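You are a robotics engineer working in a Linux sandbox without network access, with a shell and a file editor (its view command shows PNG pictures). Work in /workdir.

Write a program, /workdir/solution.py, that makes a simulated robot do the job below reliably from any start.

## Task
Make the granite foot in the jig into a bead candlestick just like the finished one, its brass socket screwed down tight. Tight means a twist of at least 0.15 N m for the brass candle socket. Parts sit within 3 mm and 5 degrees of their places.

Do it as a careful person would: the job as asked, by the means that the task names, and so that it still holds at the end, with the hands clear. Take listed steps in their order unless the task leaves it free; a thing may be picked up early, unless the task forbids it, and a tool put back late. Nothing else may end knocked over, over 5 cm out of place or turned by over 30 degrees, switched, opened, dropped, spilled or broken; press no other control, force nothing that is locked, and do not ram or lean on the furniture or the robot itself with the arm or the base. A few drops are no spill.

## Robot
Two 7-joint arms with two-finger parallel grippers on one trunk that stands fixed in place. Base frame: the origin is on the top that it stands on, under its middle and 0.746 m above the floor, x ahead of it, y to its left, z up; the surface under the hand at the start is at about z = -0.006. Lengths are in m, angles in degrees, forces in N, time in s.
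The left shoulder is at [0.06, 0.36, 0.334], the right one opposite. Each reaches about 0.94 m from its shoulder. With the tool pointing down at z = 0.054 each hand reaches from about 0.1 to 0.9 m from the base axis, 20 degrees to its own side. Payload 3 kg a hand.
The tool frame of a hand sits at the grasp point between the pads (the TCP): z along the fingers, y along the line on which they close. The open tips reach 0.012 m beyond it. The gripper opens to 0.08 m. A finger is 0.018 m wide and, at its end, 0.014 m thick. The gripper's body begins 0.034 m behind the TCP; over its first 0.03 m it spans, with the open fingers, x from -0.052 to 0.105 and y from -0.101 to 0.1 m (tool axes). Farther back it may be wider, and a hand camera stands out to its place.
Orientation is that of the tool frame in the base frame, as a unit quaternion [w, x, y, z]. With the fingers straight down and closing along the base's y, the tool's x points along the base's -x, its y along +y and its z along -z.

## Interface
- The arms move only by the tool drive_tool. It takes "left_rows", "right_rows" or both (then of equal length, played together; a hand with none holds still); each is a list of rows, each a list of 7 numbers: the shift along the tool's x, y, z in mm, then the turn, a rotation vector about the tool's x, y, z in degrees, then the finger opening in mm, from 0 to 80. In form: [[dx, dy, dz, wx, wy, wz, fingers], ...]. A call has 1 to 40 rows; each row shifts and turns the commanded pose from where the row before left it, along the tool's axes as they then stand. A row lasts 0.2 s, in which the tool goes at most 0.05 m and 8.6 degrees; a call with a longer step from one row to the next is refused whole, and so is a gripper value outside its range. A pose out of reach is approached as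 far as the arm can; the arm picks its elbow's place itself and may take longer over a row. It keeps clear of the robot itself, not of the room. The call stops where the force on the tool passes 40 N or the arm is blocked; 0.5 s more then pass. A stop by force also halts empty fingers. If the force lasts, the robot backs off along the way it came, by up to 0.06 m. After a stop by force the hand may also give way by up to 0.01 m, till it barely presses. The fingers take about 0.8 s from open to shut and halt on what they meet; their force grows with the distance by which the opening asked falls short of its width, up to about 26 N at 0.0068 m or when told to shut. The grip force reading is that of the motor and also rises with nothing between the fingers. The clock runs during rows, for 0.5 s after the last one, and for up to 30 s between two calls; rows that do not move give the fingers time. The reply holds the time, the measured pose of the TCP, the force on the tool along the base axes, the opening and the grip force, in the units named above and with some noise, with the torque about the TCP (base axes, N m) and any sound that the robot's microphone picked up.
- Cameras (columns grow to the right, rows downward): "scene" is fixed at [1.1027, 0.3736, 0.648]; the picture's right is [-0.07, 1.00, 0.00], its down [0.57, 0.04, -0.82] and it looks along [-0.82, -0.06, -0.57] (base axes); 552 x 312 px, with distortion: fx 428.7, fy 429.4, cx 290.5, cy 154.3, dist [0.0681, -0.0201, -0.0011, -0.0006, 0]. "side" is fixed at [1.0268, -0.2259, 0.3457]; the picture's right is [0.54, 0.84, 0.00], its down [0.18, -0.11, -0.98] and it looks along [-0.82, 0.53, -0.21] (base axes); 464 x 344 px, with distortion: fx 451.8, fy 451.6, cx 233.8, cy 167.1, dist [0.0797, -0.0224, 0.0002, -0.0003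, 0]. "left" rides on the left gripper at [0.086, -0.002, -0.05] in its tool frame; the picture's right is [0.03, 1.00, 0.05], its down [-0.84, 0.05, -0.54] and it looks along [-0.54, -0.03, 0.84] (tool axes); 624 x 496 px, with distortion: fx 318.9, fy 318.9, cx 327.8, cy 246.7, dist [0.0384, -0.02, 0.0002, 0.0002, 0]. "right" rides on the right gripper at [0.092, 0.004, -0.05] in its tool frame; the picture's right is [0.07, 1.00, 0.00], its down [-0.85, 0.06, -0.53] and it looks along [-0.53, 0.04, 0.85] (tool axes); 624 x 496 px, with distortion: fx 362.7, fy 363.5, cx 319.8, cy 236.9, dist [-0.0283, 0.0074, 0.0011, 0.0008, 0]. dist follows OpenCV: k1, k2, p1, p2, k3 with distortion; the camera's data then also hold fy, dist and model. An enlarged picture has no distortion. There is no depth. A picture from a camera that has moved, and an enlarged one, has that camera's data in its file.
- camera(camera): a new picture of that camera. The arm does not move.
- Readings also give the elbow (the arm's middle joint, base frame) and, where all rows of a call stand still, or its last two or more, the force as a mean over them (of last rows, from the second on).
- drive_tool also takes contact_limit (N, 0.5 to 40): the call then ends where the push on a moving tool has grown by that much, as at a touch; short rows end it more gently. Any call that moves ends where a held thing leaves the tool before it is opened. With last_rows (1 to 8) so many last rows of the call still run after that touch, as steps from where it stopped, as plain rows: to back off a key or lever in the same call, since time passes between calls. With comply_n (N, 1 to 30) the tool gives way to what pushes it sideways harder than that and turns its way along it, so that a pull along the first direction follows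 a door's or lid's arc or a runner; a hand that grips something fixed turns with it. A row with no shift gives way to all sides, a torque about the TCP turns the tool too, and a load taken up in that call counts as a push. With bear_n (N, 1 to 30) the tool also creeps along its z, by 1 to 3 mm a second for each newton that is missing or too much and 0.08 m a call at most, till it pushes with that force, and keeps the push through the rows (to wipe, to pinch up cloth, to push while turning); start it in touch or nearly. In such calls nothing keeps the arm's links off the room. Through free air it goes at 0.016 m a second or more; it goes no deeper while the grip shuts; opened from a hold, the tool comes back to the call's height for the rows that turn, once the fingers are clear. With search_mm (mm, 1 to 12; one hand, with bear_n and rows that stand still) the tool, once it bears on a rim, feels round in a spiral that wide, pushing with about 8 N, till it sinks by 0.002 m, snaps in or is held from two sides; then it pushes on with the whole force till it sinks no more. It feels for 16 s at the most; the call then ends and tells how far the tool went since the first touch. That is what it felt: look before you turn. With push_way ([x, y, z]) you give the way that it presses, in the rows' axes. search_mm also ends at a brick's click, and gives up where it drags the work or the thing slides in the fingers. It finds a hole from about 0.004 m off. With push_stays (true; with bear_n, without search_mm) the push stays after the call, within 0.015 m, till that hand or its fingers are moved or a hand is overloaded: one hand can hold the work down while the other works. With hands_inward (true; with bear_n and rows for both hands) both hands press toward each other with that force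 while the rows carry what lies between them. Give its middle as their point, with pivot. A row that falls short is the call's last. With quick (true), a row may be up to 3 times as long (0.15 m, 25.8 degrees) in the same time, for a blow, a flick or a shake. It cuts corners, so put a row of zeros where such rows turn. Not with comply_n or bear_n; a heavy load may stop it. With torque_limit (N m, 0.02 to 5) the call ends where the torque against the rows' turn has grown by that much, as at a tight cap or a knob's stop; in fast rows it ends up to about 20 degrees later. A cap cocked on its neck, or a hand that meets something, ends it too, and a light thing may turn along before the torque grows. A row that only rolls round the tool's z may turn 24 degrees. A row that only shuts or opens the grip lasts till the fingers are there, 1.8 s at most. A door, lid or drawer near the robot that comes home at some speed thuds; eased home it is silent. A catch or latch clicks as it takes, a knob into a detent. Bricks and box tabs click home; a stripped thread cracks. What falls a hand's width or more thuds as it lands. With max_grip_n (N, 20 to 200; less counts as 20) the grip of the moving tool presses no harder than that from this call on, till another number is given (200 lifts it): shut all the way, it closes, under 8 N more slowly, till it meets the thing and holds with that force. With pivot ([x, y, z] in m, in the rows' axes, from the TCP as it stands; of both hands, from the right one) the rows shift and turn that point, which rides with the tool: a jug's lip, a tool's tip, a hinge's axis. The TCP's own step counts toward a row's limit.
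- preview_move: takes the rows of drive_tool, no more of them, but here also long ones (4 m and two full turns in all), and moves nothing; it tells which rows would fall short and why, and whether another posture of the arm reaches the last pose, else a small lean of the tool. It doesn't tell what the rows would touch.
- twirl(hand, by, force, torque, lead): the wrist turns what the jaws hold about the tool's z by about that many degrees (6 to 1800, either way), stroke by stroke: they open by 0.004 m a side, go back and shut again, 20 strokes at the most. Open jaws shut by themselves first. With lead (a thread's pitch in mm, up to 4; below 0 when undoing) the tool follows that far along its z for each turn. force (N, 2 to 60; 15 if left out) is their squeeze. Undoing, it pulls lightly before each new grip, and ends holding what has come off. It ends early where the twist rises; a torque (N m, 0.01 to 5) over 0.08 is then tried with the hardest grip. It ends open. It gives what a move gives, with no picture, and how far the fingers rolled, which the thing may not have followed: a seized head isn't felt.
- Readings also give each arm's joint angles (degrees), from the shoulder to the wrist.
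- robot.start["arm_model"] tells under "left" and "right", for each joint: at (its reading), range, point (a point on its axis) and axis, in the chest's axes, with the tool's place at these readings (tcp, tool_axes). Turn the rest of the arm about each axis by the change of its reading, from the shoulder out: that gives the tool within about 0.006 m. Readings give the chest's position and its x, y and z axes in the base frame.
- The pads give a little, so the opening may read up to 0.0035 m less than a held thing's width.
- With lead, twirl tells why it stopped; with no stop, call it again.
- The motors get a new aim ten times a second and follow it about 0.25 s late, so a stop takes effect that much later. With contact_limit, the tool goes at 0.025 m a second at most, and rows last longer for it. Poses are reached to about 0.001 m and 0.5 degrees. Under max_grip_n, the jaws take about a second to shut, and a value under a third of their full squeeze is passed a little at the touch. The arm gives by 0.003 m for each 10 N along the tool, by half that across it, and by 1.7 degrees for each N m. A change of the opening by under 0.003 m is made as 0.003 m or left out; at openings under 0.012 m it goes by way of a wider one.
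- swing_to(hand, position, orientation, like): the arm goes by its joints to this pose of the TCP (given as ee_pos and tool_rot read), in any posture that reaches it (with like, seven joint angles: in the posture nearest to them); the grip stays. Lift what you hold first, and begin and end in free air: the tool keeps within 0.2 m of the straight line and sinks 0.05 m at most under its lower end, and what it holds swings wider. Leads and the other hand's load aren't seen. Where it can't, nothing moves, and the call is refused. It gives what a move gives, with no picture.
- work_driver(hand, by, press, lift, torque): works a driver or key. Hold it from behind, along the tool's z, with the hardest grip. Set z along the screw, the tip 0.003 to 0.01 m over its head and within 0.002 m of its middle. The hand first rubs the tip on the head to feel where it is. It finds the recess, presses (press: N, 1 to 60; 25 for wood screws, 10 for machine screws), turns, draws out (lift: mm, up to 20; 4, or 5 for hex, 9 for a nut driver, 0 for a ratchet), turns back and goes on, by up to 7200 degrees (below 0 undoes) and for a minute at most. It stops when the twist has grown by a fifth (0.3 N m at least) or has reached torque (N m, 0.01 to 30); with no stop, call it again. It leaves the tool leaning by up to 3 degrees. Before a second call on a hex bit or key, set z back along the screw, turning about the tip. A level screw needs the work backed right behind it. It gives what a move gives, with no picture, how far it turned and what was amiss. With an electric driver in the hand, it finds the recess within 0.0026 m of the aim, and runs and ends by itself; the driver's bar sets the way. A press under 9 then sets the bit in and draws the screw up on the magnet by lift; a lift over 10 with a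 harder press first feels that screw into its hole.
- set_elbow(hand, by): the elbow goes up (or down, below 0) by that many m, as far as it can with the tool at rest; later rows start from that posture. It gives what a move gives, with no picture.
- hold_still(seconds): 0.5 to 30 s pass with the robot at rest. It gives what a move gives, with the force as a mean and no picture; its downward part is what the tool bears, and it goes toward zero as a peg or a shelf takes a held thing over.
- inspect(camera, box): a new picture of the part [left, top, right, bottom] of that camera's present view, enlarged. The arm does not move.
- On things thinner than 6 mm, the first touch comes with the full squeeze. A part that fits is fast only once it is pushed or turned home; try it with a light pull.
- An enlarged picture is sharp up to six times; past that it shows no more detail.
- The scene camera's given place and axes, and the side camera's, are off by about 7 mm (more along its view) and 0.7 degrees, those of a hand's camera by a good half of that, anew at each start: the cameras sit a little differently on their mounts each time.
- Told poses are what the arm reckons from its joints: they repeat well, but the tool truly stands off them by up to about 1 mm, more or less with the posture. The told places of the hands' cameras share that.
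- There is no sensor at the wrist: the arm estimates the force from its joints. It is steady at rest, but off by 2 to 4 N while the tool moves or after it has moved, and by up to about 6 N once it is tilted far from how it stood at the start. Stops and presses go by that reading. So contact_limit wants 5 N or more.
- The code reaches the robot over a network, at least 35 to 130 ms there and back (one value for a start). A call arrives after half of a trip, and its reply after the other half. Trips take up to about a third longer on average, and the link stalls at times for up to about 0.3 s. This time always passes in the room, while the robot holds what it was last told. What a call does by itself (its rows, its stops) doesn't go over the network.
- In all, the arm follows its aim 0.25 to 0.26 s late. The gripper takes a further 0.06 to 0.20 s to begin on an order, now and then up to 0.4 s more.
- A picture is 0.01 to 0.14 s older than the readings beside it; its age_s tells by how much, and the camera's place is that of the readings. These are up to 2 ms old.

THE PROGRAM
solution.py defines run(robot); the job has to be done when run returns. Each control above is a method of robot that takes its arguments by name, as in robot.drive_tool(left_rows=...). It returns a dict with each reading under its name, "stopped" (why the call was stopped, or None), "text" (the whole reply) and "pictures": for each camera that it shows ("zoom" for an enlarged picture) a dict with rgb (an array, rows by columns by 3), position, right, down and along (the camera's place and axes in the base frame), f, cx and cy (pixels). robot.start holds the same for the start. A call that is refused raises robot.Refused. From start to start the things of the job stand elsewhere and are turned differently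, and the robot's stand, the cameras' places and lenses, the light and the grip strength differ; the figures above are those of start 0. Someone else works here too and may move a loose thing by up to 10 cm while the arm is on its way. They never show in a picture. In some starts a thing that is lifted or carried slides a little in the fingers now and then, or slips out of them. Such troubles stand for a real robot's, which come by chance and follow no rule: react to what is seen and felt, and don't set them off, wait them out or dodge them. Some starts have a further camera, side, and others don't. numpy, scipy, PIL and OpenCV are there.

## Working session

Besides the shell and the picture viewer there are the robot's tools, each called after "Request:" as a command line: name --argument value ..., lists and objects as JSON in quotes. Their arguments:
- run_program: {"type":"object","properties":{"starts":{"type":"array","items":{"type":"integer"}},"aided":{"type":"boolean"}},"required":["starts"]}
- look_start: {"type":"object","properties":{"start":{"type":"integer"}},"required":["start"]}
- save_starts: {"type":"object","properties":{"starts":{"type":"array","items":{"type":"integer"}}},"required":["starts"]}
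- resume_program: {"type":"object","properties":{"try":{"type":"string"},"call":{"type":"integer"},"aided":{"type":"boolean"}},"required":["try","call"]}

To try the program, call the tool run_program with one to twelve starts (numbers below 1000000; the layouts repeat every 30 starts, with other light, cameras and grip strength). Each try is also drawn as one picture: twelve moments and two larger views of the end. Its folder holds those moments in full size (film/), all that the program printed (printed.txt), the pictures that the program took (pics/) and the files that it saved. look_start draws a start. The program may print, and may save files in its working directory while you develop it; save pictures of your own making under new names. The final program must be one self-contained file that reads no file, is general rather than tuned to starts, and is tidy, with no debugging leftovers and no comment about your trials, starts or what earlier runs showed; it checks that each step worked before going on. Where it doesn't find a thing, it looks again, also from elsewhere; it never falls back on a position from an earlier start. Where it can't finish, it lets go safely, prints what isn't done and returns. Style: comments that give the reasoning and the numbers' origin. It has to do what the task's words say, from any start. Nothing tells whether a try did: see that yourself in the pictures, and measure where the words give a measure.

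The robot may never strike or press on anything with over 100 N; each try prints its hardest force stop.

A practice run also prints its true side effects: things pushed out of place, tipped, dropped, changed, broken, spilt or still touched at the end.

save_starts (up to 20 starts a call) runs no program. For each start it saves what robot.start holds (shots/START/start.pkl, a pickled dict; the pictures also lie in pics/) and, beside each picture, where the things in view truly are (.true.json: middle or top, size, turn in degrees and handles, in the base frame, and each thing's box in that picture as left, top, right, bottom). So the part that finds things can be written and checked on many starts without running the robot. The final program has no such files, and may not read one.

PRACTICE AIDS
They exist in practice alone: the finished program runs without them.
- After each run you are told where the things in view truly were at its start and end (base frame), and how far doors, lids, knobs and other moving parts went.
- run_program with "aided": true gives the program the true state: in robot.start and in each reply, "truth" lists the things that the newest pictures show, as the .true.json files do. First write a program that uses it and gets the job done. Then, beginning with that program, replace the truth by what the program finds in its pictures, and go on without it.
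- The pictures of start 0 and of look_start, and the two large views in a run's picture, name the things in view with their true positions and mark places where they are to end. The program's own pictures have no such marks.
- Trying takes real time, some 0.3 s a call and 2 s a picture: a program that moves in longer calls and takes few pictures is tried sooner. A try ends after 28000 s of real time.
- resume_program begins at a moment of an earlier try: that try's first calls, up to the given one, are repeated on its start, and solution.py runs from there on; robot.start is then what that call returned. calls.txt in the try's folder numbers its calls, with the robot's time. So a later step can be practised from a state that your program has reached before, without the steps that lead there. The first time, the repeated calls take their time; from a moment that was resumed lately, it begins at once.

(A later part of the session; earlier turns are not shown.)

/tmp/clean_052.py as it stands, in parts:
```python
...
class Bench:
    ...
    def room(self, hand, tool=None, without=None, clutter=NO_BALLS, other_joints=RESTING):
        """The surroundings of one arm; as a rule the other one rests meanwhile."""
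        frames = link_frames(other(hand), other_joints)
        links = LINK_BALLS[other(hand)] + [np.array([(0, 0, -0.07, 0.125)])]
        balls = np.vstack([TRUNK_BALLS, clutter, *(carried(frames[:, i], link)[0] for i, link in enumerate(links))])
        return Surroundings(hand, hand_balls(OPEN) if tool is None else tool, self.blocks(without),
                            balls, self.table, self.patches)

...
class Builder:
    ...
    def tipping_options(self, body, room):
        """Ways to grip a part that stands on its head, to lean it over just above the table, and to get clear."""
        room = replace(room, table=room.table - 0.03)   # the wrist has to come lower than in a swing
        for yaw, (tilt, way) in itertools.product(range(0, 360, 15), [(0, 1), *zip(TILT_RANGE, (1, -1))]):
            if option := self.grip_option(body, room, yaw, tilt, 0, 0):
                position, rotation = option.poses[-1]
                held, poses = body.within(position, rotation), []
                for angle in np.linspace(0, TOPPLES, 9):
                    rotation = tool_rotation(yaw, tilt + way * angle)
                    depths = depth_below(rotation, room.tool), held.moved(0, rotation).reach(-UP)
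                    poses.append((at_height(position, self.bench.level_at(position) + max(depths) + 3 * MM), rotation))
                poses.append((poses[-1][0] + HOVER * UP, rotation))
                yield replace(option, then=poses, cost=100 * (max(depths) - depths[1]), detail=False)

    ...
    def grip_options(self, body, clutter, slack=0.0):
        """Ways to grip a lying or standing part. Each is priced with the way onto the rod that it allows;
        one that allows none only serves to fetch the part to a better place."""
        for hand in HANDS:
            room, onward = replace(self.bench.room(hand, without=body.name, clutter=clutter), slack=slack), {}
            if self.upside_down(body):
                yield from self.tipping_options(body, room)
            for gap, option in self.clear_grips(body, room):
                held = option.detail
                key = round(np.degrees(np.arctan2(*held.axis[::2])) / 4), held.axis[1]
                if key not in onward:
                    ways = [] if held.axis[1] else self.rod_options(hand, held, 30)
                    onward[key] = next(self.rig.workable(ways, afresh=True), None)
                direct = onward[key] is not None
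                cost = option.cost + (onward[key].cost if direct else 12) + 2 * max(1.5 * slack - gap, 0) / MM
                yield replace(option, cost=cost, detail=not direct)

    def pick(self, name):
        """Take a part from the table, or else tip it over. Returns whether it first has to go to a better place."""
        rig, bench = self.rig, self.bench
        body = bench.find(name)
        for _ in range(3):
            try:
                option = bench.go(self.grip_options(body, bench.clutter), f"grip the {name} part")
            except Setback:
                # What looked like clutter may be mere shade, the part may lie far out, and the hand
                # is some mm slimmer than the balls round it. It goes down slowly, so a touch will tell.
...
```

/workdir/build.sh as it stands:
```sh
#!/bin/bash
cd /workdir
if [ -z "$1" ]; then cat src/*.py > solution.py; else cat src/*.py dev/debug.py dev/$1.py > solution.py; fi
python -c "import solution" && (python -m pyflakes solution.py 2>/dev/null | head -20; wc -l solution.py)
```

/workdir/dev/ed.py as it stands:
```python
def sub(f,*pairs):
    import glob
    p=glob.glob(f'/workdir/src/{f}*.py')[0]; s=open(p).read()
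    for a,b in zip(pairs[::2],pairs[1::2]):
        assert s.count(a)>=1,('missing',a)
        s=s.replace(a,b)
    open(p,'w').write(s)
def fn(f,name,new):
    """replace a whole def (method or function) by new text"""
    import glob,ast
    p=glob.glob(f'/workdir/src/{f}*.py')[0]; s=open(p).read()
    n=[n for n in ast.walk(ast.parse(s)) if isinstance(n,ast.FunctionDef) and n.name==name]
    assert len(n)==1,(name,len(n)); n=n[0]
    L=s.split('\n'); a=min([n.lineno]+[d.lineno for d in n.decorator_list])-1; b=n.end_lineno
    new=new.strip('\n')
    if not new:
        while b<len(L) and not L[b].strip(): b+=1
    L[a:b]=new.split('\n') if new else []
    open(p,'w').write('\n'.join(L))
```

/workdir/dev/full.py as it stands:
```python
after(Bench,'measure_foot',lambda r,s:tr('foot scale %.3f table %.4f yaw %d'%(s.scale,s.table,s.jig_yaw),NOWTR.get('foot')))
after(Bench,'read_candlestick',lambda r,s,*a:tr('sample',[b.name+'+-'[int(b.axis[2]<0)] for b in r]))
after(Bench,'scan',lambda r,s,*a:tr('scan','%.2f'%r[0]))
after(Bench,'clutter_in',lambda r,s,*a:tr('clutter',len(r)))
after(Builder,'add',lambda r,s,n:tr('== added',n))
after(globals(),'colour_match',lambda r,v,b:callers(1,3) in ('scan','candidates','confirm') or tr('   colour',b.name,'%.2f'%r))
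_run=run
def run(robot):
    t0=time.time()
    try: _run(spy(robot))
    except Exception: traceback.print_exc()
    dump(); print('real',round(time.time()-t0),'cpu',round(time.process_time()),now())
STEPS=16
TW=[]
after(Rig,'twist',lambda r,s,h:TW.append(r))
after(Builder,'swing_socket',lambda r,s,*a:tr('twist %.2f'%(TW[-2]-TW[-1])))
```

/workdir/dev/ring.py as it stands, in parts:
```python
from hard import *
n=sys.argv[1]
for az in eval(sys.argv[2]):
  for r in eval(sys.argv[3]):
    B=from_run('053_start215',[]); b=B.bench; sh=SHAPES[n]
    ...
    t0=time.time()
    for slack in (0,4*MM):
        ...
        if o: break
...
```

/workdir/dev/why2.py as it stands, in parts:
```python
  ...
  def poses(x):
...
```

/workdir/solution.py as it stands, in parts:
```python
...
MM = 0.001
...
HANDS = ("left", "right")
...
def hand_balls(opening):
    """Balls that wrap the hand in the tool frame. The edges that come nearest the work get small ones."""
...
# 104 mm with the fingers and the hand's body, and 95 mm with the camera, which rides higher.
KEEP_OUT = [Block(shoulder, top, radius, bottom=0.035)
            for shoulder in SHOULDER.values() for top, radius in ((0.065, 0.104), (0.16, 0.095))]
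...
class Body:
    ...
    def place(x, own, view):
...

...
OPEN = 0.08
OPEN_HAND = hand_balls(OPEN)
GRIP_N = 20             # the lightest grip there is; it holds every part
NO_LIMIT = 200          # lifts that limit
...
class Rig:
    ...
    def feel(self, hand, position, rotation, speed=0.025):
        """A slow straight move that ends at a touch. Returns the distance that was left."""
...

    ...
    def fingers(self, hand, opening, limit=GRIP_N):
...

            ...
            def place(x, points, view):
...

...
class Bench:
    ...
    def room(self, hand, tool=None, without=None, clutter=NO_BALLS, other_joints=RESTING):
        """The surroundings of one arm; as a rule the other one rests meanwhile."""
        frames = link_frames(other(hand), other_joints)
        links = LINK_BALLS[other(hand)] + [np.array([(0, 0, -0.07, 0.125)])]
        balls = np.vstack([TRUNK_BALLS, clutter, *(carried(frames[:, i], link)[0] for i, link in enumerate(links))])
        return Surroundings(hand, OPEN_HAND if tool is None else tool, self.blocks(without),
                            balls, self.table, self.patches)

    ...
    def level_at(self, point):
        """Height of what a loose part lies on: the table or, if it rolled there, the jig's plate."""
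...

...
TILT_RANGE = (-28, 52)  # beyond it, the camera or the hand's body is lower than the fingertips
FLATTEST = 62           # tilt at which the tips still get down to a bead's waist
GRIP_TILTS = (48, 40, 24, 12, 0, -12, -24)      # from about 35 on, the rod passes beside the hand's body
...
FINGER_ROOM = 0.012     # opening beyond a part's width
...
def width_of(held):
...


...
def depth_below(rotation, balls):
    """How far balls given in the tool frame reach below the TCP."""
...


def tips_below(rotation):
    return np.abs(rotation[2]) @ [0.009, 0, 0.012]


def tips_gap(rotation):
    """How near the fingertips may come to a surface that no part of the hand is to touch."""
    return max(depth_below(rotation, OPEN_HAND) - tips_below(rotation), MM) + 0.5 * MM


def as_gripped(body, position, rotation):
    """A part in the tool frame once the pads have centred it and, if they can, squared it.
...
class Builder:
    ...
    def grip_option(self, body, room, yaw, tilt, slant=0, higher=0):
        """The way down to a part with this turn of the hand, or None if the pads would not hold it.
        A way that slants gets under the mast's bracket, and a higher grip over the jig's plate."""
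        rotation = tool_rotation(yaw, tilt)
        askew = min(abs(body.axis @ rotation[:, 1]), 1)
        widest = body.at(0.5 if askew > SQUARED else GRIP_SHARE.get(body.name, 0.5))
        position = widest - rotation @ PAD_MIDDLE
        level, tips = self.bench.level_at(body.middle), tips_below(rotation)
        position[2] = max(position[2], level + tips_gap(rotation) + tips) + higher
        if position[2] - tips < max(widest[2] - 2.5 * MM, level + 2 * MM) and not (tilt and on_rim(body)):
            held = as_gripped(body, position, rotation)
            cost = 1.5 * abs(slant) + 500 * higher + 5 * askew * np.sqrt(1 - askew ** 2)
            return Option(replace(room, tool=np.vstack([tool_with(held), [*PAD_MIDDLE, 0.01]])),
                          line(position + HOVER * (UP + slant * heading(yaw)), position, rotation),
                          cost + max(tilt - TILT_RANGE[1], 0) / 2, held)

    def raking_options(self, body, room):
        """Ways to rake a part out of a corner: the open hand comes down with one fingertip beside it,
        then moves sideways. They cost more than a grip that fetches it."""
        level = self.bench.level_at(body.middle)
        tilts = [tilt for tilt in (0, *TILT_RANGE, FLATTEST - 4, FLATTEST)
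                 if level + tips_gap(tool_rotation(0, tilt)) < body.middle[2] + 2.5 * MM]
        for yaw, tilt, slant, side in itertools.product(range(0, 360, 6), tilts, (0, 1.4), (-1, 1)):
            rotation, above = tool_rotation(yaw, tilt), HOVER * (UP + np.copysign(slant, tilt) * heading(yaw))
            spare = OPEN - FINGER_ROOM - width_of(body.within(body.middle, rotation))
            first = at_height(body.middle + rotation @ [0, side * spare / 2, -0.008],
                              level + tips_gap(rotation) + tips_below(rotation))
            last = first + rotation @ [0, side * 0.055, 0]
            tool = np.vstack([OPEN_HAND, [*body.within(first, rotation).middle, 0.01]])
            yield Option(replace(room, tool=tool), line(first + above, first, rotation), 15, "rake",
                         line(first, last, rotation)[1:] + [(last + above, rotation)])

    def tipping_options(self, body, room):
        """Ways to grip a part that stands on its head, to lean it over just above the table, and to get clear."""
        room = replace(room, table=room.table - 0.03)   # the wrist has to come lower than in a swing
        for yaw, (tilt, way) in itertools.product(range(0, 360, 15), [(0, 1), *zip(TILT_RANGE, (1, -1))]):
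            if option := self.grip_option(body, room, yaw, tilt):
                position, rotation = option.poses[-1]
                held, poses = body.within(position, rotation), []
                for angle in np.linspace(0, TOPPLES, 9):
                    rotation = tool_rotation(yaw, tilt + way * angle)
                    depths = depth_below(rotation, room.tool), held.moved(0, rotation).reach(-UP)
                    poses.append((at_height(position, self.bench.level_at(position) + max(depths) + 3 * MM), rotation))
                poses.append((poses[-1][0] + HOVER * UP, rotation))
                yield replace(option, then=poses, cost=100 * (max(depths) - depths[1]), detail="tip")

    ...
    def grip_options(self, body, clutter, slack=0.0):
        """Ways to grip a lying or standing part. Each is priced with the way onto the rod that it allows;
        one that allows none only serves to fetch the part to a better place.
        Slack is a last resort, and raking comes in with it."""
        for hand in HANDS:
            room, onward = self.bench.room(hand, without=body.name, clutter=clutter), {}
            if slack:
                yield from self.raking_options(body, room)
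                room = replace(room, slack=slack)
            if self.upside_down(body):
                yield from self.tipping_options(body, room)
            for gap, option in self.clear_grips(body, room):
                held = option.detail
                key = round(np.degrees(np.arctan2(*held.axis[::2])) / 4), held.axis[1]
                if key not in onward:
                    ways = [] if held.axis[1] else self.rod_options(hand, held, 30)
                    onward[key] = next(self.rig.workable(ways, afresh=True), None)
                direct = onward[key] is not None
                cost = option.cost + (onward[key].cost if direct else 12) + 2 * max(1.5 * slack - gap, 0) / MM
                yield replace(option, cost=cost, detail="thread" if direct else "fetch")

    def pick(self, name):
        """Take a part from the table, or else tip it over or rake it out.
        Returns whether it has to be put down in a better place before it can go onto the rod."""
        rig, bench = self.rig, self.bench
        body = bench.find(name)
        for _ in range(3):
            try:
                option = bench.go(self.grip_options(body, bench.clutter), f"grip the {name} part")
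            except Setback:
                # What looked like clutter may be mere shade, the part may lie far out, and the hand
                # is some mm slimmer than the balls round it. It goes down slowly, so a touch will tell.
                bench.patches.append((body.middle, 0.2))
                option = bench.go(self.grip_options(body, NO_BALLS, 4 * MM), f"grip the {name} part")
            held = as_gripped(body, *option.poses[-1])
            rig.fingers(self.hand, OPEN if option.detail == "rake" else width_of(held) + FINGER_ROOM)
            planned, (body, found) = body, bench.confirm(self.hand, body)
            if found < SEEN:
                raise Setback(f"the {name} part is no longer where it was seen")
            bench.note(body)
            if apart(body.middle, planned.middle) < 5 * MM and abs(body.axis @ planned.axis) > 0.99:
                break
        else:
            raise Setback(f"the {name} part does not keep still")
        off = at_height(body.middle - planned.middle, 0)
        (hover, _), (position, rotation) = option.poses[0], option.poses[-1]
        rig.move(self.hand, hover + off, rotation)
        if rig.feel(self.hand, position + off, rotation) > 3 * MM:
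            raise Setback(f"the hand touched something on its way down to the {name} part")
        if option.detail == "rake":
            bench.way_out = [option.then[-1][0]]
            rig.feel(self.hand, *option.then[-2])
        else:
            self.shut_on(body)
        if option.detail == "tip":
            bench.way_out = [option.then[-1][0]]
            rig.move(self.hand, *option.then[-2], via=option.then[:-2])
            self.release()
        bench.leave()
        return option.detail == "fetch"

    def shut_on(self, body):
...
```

```bash
cd /workdir/dev && cat > e.py <<'EOF'
from ed import *
fn('60','raking_options',''); fn('60','tips_gap',''); fn('60','tips_below','')
sub('10','bottom=0.035','bottom=0.03')
sub('60','''        level, tips = self.bench.level_at(body.middle), tips_below(rotation)
        position[2] = max(position[2], level + tips_gap(rotation) + tips) + higher
''','''        level, tips = self.bench.level_at(body.middle), np.abs(rotation[2]) @ [0.009, 0, 0.012]
        lowest = max(tips + 1.5 * MM, depth_below(rotation, room.tool) + 0.5 * MM)
        position[2] = max(position[2], level + lowest) + higher
''',
'''FLATTEST = 62           # tilt at which the tips still get down to a bead's waist''',
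'''FLATTEST = 60           # tilt at which the tips still get down to a large bead's waist''',
'detail="tip")','detail=False)',
'''        one that allows none only serves to fetch the part to a better place.
        Slack is a last resort, and raking comes in with it."""
        for hand in HANDS:
            room, onward = self.bench.room(hand, without=body.name, clutter=clutter), {}
            if slack:
                yield from self.raking_options(body, room)
                room = replace(room, slack=slack)
''','''        one that allows none only serves to fetch the part to a better place."""
        for hand in HANDS:
            room, onward = replace(self.bench.room(hand, without=body.name, clutter=clutter), slack=slack), {}
''',
'''detail="thread" if direct else "fetch")''','''detail=not direct)''',
'''"""Take a part from the table, or else tip it over or rake it out.
        Returns whether it has to be put down in a better place before it can go onto the rod."""''',
'''"""Take a part from the table, or else tip it over. Returns whether it first has to go to a better place."""''',
'''            held = as_gripped(body, *option.poses[-1])
            rig.fingers(self.hand, OPEN if option.detail == "rake" else width_of(held) + FINGER_ROOM)
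''','''            rig.fingers(self.hand, width_of(as_gripped(body, *option.poses[-1])) + FINGER_ROOM)
''',
'''        if option.detail == "rake":
            bench.way_out = [option.then[-1][0]]
            rig.feel(self.hand, *option.then[-2])
        else:
            self.shut_on(body)
        if option.detail == "tip":
''','''        self.shut_on(body)
        if option.then:
''','''return option.detail == "fetch"''','''return option.detail''')
sub('40','''OPEN_HAND = hand_balls(OPEN)
''','')
sub('50','OPEN_HAND if tool','hand_balls(OPEN) if tool')
EOF
PYTHONPATH=. python e.py; cd ..; ./build.sh; diff /tmp/clean_052.py solution.py; cd dev
(python ring.py yellow "[30]" "[110,114,118,125]" > o1.txt 2>&1 &  python ring.py red "[30]" "[105,110,115,140]" > o2.txt 2>&1; wait); cat o1.txt o2.txt
cat full.py > flat.py; cat >> flat.py <<'EOF'
GRIP_TILTS=GRIP_TILTS+(56,60)
_go_=Builder.grip_option
def _flat(s,body,room,yaw,tilt,*a):
    o=_go_(s,body,room,yaw,tilt,*a)
    return o and replace(o,cost=o.cost-max(tilt-52,0)/2+(0 if tilt>58 else 2 if tilt>54 else 8))
Builder.grip_option=_flat
EOF
cd ..; ./build.sh flat
```

```text
2213 solution.py
253a254,257
> # preview_move shows how far the robot itself stays from its pedestals, except just over the table:
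> # 104 mm with the fingers and the hand's body, and 95 mm with the camera, which rides higher.
> KEEP_OUT = [Block(shoulder, top, radius, bottom=0.03)
>             for shoulder in SHOULDER.values() for top, radius in ((0.065, 0.104), (0.16, 0.095))]
283c287
<         for blocks, extra in ((self.blocks, doubt), (TRUNK_BLOCKS, own_gap)):
---
>         for blocks, extra in ((self.blocks, doubt), (TRUNK_BLOCKS, own_gap), (KEEP_OUT, 0)):
1698c1702,1703
< TILT_RANGE = (-28, 52)  # beyond it, the camera or the hand's body would touch the table
---
> TILT_RANGE = (-28, 52)  # beyond it, the camera or the hand's body is lower than the fingertips
> FLATTEST = 60           # tilt at which the tips still get down to a large bead's waist
1780c1785
<     def grip_option(self, body, room, yaw, tilt, slant, higher):
---
>     def grip_option(self, body, room, yaw, tilt, slant=0, higher=0):
1787,1789c1792,1794
<         tips = np.abs(rotation[2]) @ [0.009, 0, 0.012]
<         level = self.bench.level_at(body.middle)
<         position[2] = max(position[2], level + tips + 1.5 * MM) + higher
---
>         level, tips = self.bench.level_at(body.middle), np.abs(rotation[2]) @ [0.009, 0, 0.012]
>         lowest = max(tips + 1.5 * MM, depth_below(rotation, room.tool) + 0.5 * MM)
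>         position[2] = max(position[2], level + lowest) + higher
1791a1797
>             cost = 1.5 * abs(slant) + 500 * higher + 5 * askew * np.sqrt(1 - askew ** 2)
1794c1800
<                           1.5 * abs(slant) + 500 * higher + 5 * askew * np.sqrt(1 - askew ** 2), held)
---
>                           cost + max(tilt - TILT_RANGE[1], 0) / 2, held)
1800c1806
<             if option := self.grip_option(body, room, yaw, tilt, 0, 0):
---
>             if option := self.grip_option(body, room, yaw, tilt):
1823,1824c1829
<             grips = np.clip(grips + spread * self.rig.rng.normal(0, [8, 8, 0.4, 2 * MM], grips.shape),
<                             [-np.inf, TILT_RANGE[0], -1.2, 0], [np.inf, TILT_RANGE[1], 1.2, 8 * MM])
---
>             grips += spread * self.rig.rng.normal(0, [8, 8, 0.4, 2 * MM], grips.shape)
1825a1831
>             grips = np.clip(grips, [-np.inf, TILT_RANGE[0], -1.2, 0], [np.inf, FLATTEST, 1.2, 8 * MM])
1857,1858c1863
<             held = as_gripped(body, *option.poses[-1])
<             rig.fingers(self.hand, width_of(held) + FINGER_ROOM)
---
>             rig.fingers(self.hand, width_of(as_gripped(body, *option.poses[-1])) + FINGER_ROOM)
1872,1881c1877
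<         if on_rim(body):    # the arm's give over 1.5 mm keeps the tips on the table with 5 N
<             rig.feel(self.hand, position + off - 6 * MM * UP, rotation, speed=0.005)
<             rig.move(self.hand, rig.pose(self.hand)[0] - 1.5 * MM * UP, rotation, speed=0.005)
<         rig.fingers(self.hand, 0)
<         shut = rig.width(self.hand)
<         narrowest = min(2 * held.radius, held.height) if held.axis[1] else width_of(held)   # askew, it may turn
<         if not narrowest - 5 * MM < shut < width_of(held) + 2 * MM:     # the pads give by up to 3.5 mm
<             rig.fingers(self.hand, width_of(held) + FINGER_ROOM)
<             raise Setback(f"the fingers shut to {shut / MM:.0f} mm, which is not the {name} part's width")
<         self.held, self.gripped_with, self.stops = as_gripped(body, *rig.pose(self.hand)), rotation, 0
---
>         self.shut_on(body)
1887a1884,1897
> 
>     def shut_on(self, body):
>         rig, hand = self.rig, self.hand
>         (position, rotation), opening = rig.pose(hand), rig.opening[hand]
>         if on_rim(body):    # the arm's give over 1.5 mm keeps the tips on the table with 5 N
>             rig.feel(hand, position - 6 * MM * UP, rotation, speed=0.005)
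>             rig.move(hand, rig.pose(hand)[0] - 1.5 * MM * UP, rotation, speed=0.005)
>         rig.fingers(hand, 0)
>         held, shut = as_gripped(body, *rig.pose(hand)), rig.width(hand)
>         narrowest = min(2 * held.radius, held.height) if held.axis[1] else width_of(held)   # askew, it may turn
>         if not narrowest - 5 * MM < shut < width_of(held) + 2 * MM:     # the pads give by up to 3.5 mm
>             rig.fingers(hand, opening)
>             raise Setback(f"the fingers shut to {shut / MM:.0f} mm, which is not the {body.name} part's width")
>         self.held, self.gripped_with, self.stops = held, rotation, 0
30 110 NONE 12s
30 114 right  c9.1 tilt 56 in tool [-5.  0.  8.] rTCP 118 gap 2.0 [ 45  10  -5 159  -4  67  -2] 6s
30 118 right  c6.4 tilt 56 in tool [-4.  0.  8.] rTCP 122 gap 6.1 [ 45   9  -8 162  -3  65  -2] 6s
30 125 right  c4.9 tilt 56 in tool [-4.  0.  8.] rTCP 129 gap 13.1 [ 44   9  -7 161  -3  66  -2] 7s
30 105 right slack c15.5 tilt 60 in tool [-6.  0.  9.] rTCP 109 gap -0.4 [ 46  14  -4 154  -4  72  -2] 12s
30 110 right  c9.5 tilt 60 in tool [-5.  0.  8.] rTCP 114 gap 3.7 [ 44  12  -6 157  -2  71  -2] 6s
30 115 right  c8.5 tilt 56 in tool [-1.  0.  6.] rTCP 119 gap 2.4 [ 48   9  -1 161  -9  65  -2] 7s
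30 140 left  c2.7 tilt 48 in tool [1. 0. 4.] rTCP 144 gap 10.9 [ 68  41   3 102  66  51  49] 8s
2315 solution.py
```

Request:
run_program --starts '[219,217]' --aided true

```text
start 219: the program ran to its end; ended at 732 s after 401 calls; force stops 0; side effects: none; picture: runs/062_start219/film.png
truly, at the start (base frame, m): teal clay bead middle [0.318, -0.02, 0.005], turned -50.0 degrees; cream clay bead middle [0.474, -0.078, 0.003], turned 25.0 degrees; red clay bead middle [0.254, -0.182, 0.007], turned -44.0 degrees; yellow clay bead middle [0.519, -0.348, 0.004], turned -18.0 degrees; blue clay bead middle [0.454, -0.315, 0.004], turned -63.0 degrees; enamel drip pan middle [0.319, -0.237, -0.002], turned -6.0 degrees; brass candle socket middle [0.581, -0.066, 0.007], turned 169.0 degrees; green clay bead middle [0.52, -0.282, 0.007], turned 178.0 degrees; purple clay bead middle [0.627, -0.369, 0.005], turned -169.0 degrees; sample sign middle [0.431, -0.566, 0.012], turned 121.0 degrees; finished candlestick middle [0.213, -0.418, 0.09], turned 117.0 degrees; granite foot middle [0.407, -0.179, 0.076], turned 141.0 degrees
truly, at the end (base frame, m): teal clay bead middle [0.407, -0.179, 0.039], turned -79.0 degrees; cream clay bead middle [0.407, -0.18, 0.061], turned -38.0 degrees; red clay bead middle [0.407, -0.179, 0.084], turned -69.0 degrees; yellow clay bead middle [0.407, -0.179, 0.108], turned 15.0 degrees; blue clay bead middle [0.407, -0.179, 0.129], turned -37.0 degrees; enamel drip pan middle [0.407, -0.179, 0.144], turned -18.0 degrees; brass candle socket middle [0.406, -0.179, 0.16], turned -132.0 degrees
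The red part slipped out of the fingers.
The red part slipped out of the fingers.
Setback: the right hand fell short of its aim.
The candlestick is built and its socket is tight.
real 1035 cpu 177 732/149

start 217: the program ran to its end; ended at 849 s after 437 calls; force stops 0; side effects: none; picture: runs/062_start217/film.png
truly, at the start (base frame, m): teal clay bead middle [0.293, 0.085, 0.004], turned -38.0 degrees; cream clay bead middle [0.156, 0.103, 0.001], turned -21.0 degrees; red clay bead middle [0.474, -0.134, 0.005], turned -127.0 degrees; yellow clay bead middle [0.473, 0.077, 0.002], turned -8.0 degrees; blue clay bead middle [0.409, -0.18, 0.002], turned 76.0 degrees; enamel drip pan middle [0.318, 0.204, -0.004], turned 122.0 degrees; brass candle socket middle [0.114, -0.106, 0.005], turned 21.0 degrees; finished candlestick middle [0.558, -0.049, 0.085], turned -77.0 degrees; sample sign middle [0.571, 0.211, 0.011], turned -46.0 degrees; letter o block middle [0.424, -0.603, 0.002], turned -72.0 degrees; letter d block middle [0.536, -0.643, 0.003], turned -92.0 degrees; letter y block middle [0.337, -0.6, 0.003], turned -87.0 degrees; letter s block middle [0.45, -0.689, 0.001], turned -68.0 degrees; granite foot middle [0.282, -0.047, 0.08], turned -87.0 degrees
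truly, at the end (base frame, m): teal clay bead middle [0.283, -0.047, 0.04], turned -28.0 degrees; cream clay bead middle [0.282, -0.047, 0.063], turned -86.0 degrees; red clay bead middle [0.283, -0.048, 0.089], turned -40.0 degrees; yellow clay bead middle [0.283, -0.048, 0.115], turned -45.0 degrees; blue clay bead middle [0.283, -0.047, 0.137], turned 109.0 degrees; enamel drip pan middle [0.283, -0.047, 0.154], turned 164.0 degrees; brass candle socket middle [0.282, -0.047, 0.171], turned -40.0 degrees
Setback: the cream part is no longer where it was seen.
Setback: the cream part is no longer where it was seen.
The candlestick is built and its socket is tight.
real 1187 cpu 217 849/164
```

```bash
cd /workdir && for s in 219 217; do grep "went grip\|went put the .* on\|went screw\|!! \|fingers<shut" runs/062_start$s/trace.txt | cut -c1-200; echo; done; grep -B4 -A1 "fell short" runs/062_start219/trace.txt runs/051_start12[01]/trace.txt -h | cut -c1-260
```

```text
110/64 went grip the teal part right cost 1.7 tilt 60 False [ 65.  34.   3. 117. -34.  85. -17.] gap 45.0 
118/65   drive_tool fingers<shut_on at [316.5 -16.4  17.4] w 27.3 g 17.7 F [0.2, 0.1, 1.9]    
122/65 went put the teal part on the rod right cost 1.2 tilt 60 75 [ 46.  23.   3. 114. -24.  99. -17.] gap 21.3 
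160/74 went grip the cream part right cost 3.7 tilt 56 False [ 52.  39.  -4. 106. -35.  81. -26.] gap 17.0 
167/75   drive_tool fingers<shut_on at [473.2 -74.3  12.4] w 23.1 g 19.3 F [0.9, -1.3, 0.2]    
171/75 went put the cream part on the rod right cost 1.4 tilt 55 30 [ 31.  30.   1. 100.   1. 105.   1.] gap 8.9 
207/84 went grip the red part right cost 1.3 tilt 60 False [ 57.  18.   5. 147. -34.  73.  -8.] gap 24.6 
214/85   drive_tool fingers<shut_on at [ 252.7 -178.6   15.9] w 29.0 g 19.1 F [-0.2, -1.4, 1.9]    
235/90 went grip the red part right cost 1.1 tilt 60 False [ 59.  19.   1. 145. -26.  75.  -8.] gap 16.4 
242/91   drive_tool fingers<shut_on at [ 254.3 -176.8   16.9] w 29.0 g 18.2 F [1.1, -0.8, 2.3]    
265/96 went grip the red part right cost 1.2 tilt 60 False [ 58.  18.   4. 147. -32.  73.  -8.] gap 23.0 
272/97   drive_tool fingers<shut_on at [ 252.4 -180.4   17.5] w 29.0 g 18.3 F [-0.4, -1.2, 0.9]    
276/97 went put the red part on the rod right cost 1.0 tilt 60 75 [ 46.  24.   3. 114. -24.  99. -17.] gap 16.7 
314/106 went grip the yellow part right cost 3.7 tilt 56 False [-11.  37.  -0. 110.  30.  84.  19.] gap 12.9 
321/107   drive_tool fingers<shut_on at [ 522.7 -352.    13.1] w 24.8 g 18.2 F [-0.2, 1.1, 2.2]    
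325/107 went put the yellow part on the rod right cost 1.3 tilt 57 345 [  8.  26.   6. 108.  22.  98.  22.] gap 9.7 
360/116 went grip the blue part right cost 1.3 tilt 60 False [-14.  26.   1. 133.  48.  73.  19.] gap 20.1 
367/117   drive_tool fingers<shut_on at [ 455.9 -319.3   16.9] w 26.6 g 19.4 F [-0.4, 1.2, 3.1]    
371/117 went put the blue part on the rod right cost 1.0 tilt 60 315 [  2.  19.   1. 122.  40.  88.  28.] gap 14.4 
380/120 !! feel left 3.6 [  4.  17.   4. 134.  43.  79.  25.] right joints allow a turn about the tool's z of: [90.0, -240.0] stopped in row 8 (right hand): the force on the tool changed by as much as
418/126 went grip the pan part left cost 9.5 tilt 24 False [ 70.  46.   2.  86. -21.  65. -38.] gap 17.9 
425/127   drive_tool fingers<shut_on at [ 316.8 -239.3   10.6] w 51.8 g 19.1 F [0.6, 1.3, 0.9]    
430/127 went put the pan part on the rod left cost 0.3 tilt 24 225 [ 69.  36.  -3.  83. -22.  72. -59.] gap 20.0 
482/136 went grip the socket part right cost 3.9 tilt 60 False [ 16.  68.   3.  53.  28. 111.  31.] gap 45.0 
491/137   drive_tool fingers<shut_on at [593.4 -68.9  17.5] w 26.2 g 18.7 F [1.1, 0.3, 3.4]    
501/137 went put the socket part on the rod right cost 2.0 tilt -30 210 [  16.   -5.    8.  131.   -2.   83. -185.] gap 12.6 
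530/140 !! move<leave the right hand fell short of its aim
547/144 went screw the socket down right cost 5.2 tilt 0 150 [  38.  -18.  -11.  155.   -5.   42. -179.] gap 2.5 

10/6 !! go<look_down could not get into place to look down: no posture is clear
10/6 !! look_down<check_cameras no camera gets over the place to be looked at
133/70 went grip the teal part right cost 2.5 tilt 60 False [ 51.  50.   3.  86.  16. 101.  16.] gap 17.4 
142/71   drive_tool fingers<shut_on at [296.8  88.7  14.8] w 29.3 g 17.6 F [-0.3, 0.4, 2.4]    
146/71 went put the teal part on the rod right cost 1.9 tilt 60 45 [ 50.  32.   3.  97.   6. 110.   7.] gap 29.7 
192/80 went grip the cream part right cost 11.2 tilt 56 False [ 26.  59.  71. 121. -80. 114. -11.] gap 9.3 above 0.04
193/81 !! pick<add the cream part is no longer where it was seen
222/86 went grip the cream part right cost 11.4 tilt 56 False [ 29.  54.  67. 121. -77. 110. -11.] gap 8.8 above 0.04
223/87 !! pick<add the cream part is no longer where it was seen
250/92 went grip the cream part right cost 11.2 tilt 40 False [ 49.  31.  42. 121. -49.  77. -17.] gap 17.2 above 0.04
258/93   drive_tool fingers<shut_on at [153.3 105.3   6.6] w 25.4 g 18.3 F [-1.1, -0.6, 2.4]    
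264/93 went put the cream part on the rod right cost 2.0 tilt 39 75 [ 57.  12.   6. 120.  -8.  87.  -8.] gap 6.1 
309/105 went grip the red part right cost 1.4 tilt 60 False [  8.  30.   3. 125.  57.  71.  25.] gap 20.9 
316/106   drive_tool fingers<shut_on at [ 477.4 -137.9   15. ] w 31.4 g 18.0 F [-0.9, -0.1, -0.3]    
322/106 went put the red part on the rod right cost 1.1 tilt 60 30 [ 45.  31.   1. 100.  14. 108.  13.] gap 17.0 
363/115 went grip the yellow part right cost 3.9 tilt 56 False [ 61.  58.  -5.  71. -29.  97. -32.] gap 21.8 
371/116   drive_tool fingers<shut_on at [471.9  81.2   9.1] w 27.4 g 17.6 F [0.3, -1.0, 1.0]    
375/116 went put the yellow part on the rod right cost 1.6 tilt 56 60 [ 61.  28.  -3. 101.  -0. 106.  -2.] gap 8.6 
411/125 went grip the blue part right cost 1.2 tilt 60 False [ 18.  32.  -4. 120.  29.  85.  13.] gap 32.2 
419/126   drive_tool fingers<shut_on at [ 413.3 -180.9   14.9] w 28.8 g 18.6 F [-0.9, 0.0, -1.8]    
424/126 went put the blue part on the rod right cost 0.9 tilt 60 15 [ 39.  28.   2. 106.  22. 103.  19.] gap 14.9 
456/135 went grip the pan part right cost 3.1 tilt 56 False [46. 50.  7. 88. 44. 78. 40.] gap 45.0 
463/136   drive_tool fingers<shut_on at [322.2 203.3  10.2] w 54.7 g 19.0 F [-0.8, -0.1, -0.2]    
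468/136 went put the pan part on the rod right cost 0.9 tilt 56 30 [ 46.  27.   1. 104.  14. 104.  13.] gap 22.0 
519/145 went grip the socket part left cost 15.0 tilt 60 True [63. 46. 14. 96. 11. 96. 19.] gap 10.9 
530/146   drive_tool fingers<shut_on at [ 115.7 -110.3   15. ] w 37.9 g 20.3 F [0.0, 0.3, 1.2]    
585/152 went grip the socket part right cost 5.9 tilt 60 False [ 12.  37.  37. 124. 112.  30.  16.] gap 27.9 
595/153   drive_tool fingers<shut_on at [401.2 120.3  13.9] w 28.6 g 19.7 F [0.1, -0.6, -0.8]    
604/153 went put the socket part on the rod right cost 1.9 tilt -30 195 [  48.  -13.   -3.  138.   14.   81. -155.] gap 13.0 
658/159 went screw the socket down right cost 5.5 tilt 0 150 [ 71. -21. -17. 156.  -9.  45. -44.] gap 2.5 

503/140 fit locate<locate_held [139] found 0.11 socket at [ 381.3 -168.   256. ] axis [-0.29 -0.16  0.94] s 0.941 err [ 0.3  3.  -1. ]
503/140    colour socket 0.99
526/140   drive_tool feel_for_hole<put_on_rod at [ 418.  -173.2  171. ] w 26.2 g 16.7 F [2.0, 2.7, 9.5]    
528/140   drive_tool fingers<release at [ 418.1 -172.9  170.9] w 38.1 g 0.1 F [1.4, -0.4, 2.2]    
530/140 !! move<leave the right hand fell short of its aim
534/140 went look from the side right cost 0.8 tilt -12 150 [  36.  -16.  -19.  137.    4.   66. -134.] gap 45.0 
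--
592/144 fit locate<locate_held [143] found 0.13 socket at [311.5 368.7 181.7] axis [ 0.3  -0.31  0.9 ] s 1.003 err [-2.5  5.7 -3.3]
592/144    colour socket 1.00
615/144   drive_tool feel_for_hole<put_on_rod at [298.5 414.1 180.6] w 28.0 g 17.5 F [-1.9, -1.9, 6.9]    
617/144   drive_tool fingers<release at [298.5 413.9 180.5] w 39.9 g 0.0 F [-2.6, 1.0, -1.3]    
619/144 !! move<leave the right hand fell short of its aim
635/144 went look from the side left cost 0.7 tilt -12 225 [ -23.  -33.   -1.  154.    4.   71. -161.] gap 45.0 
--
548/143 fit locate<locate_held [142] found 0.16 socket at [306.1 400.6 256.6] axis [-0.24  0.24  0.94] s 0.953 err [-2.9  3.6  0.6]
548/143    colour socket 1.00
572/143   drive_tool feel_for_hole<put_on_rod at [271.4 404.6 176.7] w 26.7 g 17.0 F [2.5, -3.7, 6.2]    
573/143   drive_tool fingers<release at [271.4 404.3 176.5] w 38.6 g 0.0 F [1.8, -0.5, -1.6]    
575/143 !! move<leave the right hand fell short of its aim
580/143 went look from the side right cost 0.6 tilt -12 135 [ 64.  39.   4.  67.   9.  70. -71.] gap 45.0 
```

```bash
cd /workdir && ./build.sh && wc -l solution.py && awk 'length>120' solution.py | wc -l && python -m pyflakes solution.py 2>&1 | head; python -c "import ast;ast.parse(open('solution.py').read());print('ok')"; grep -n -i -E "truth|pickle|open\(|trace|debug|TODO|start [0-9]|trial" solution.py | head -20
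```

```text
2213 solution.py
2213 solution.py
0
python3.13: No module named pyflakes
ok
673:# Outlines traced from close pictures. A set of parts may be some percent larger or smaller.
```

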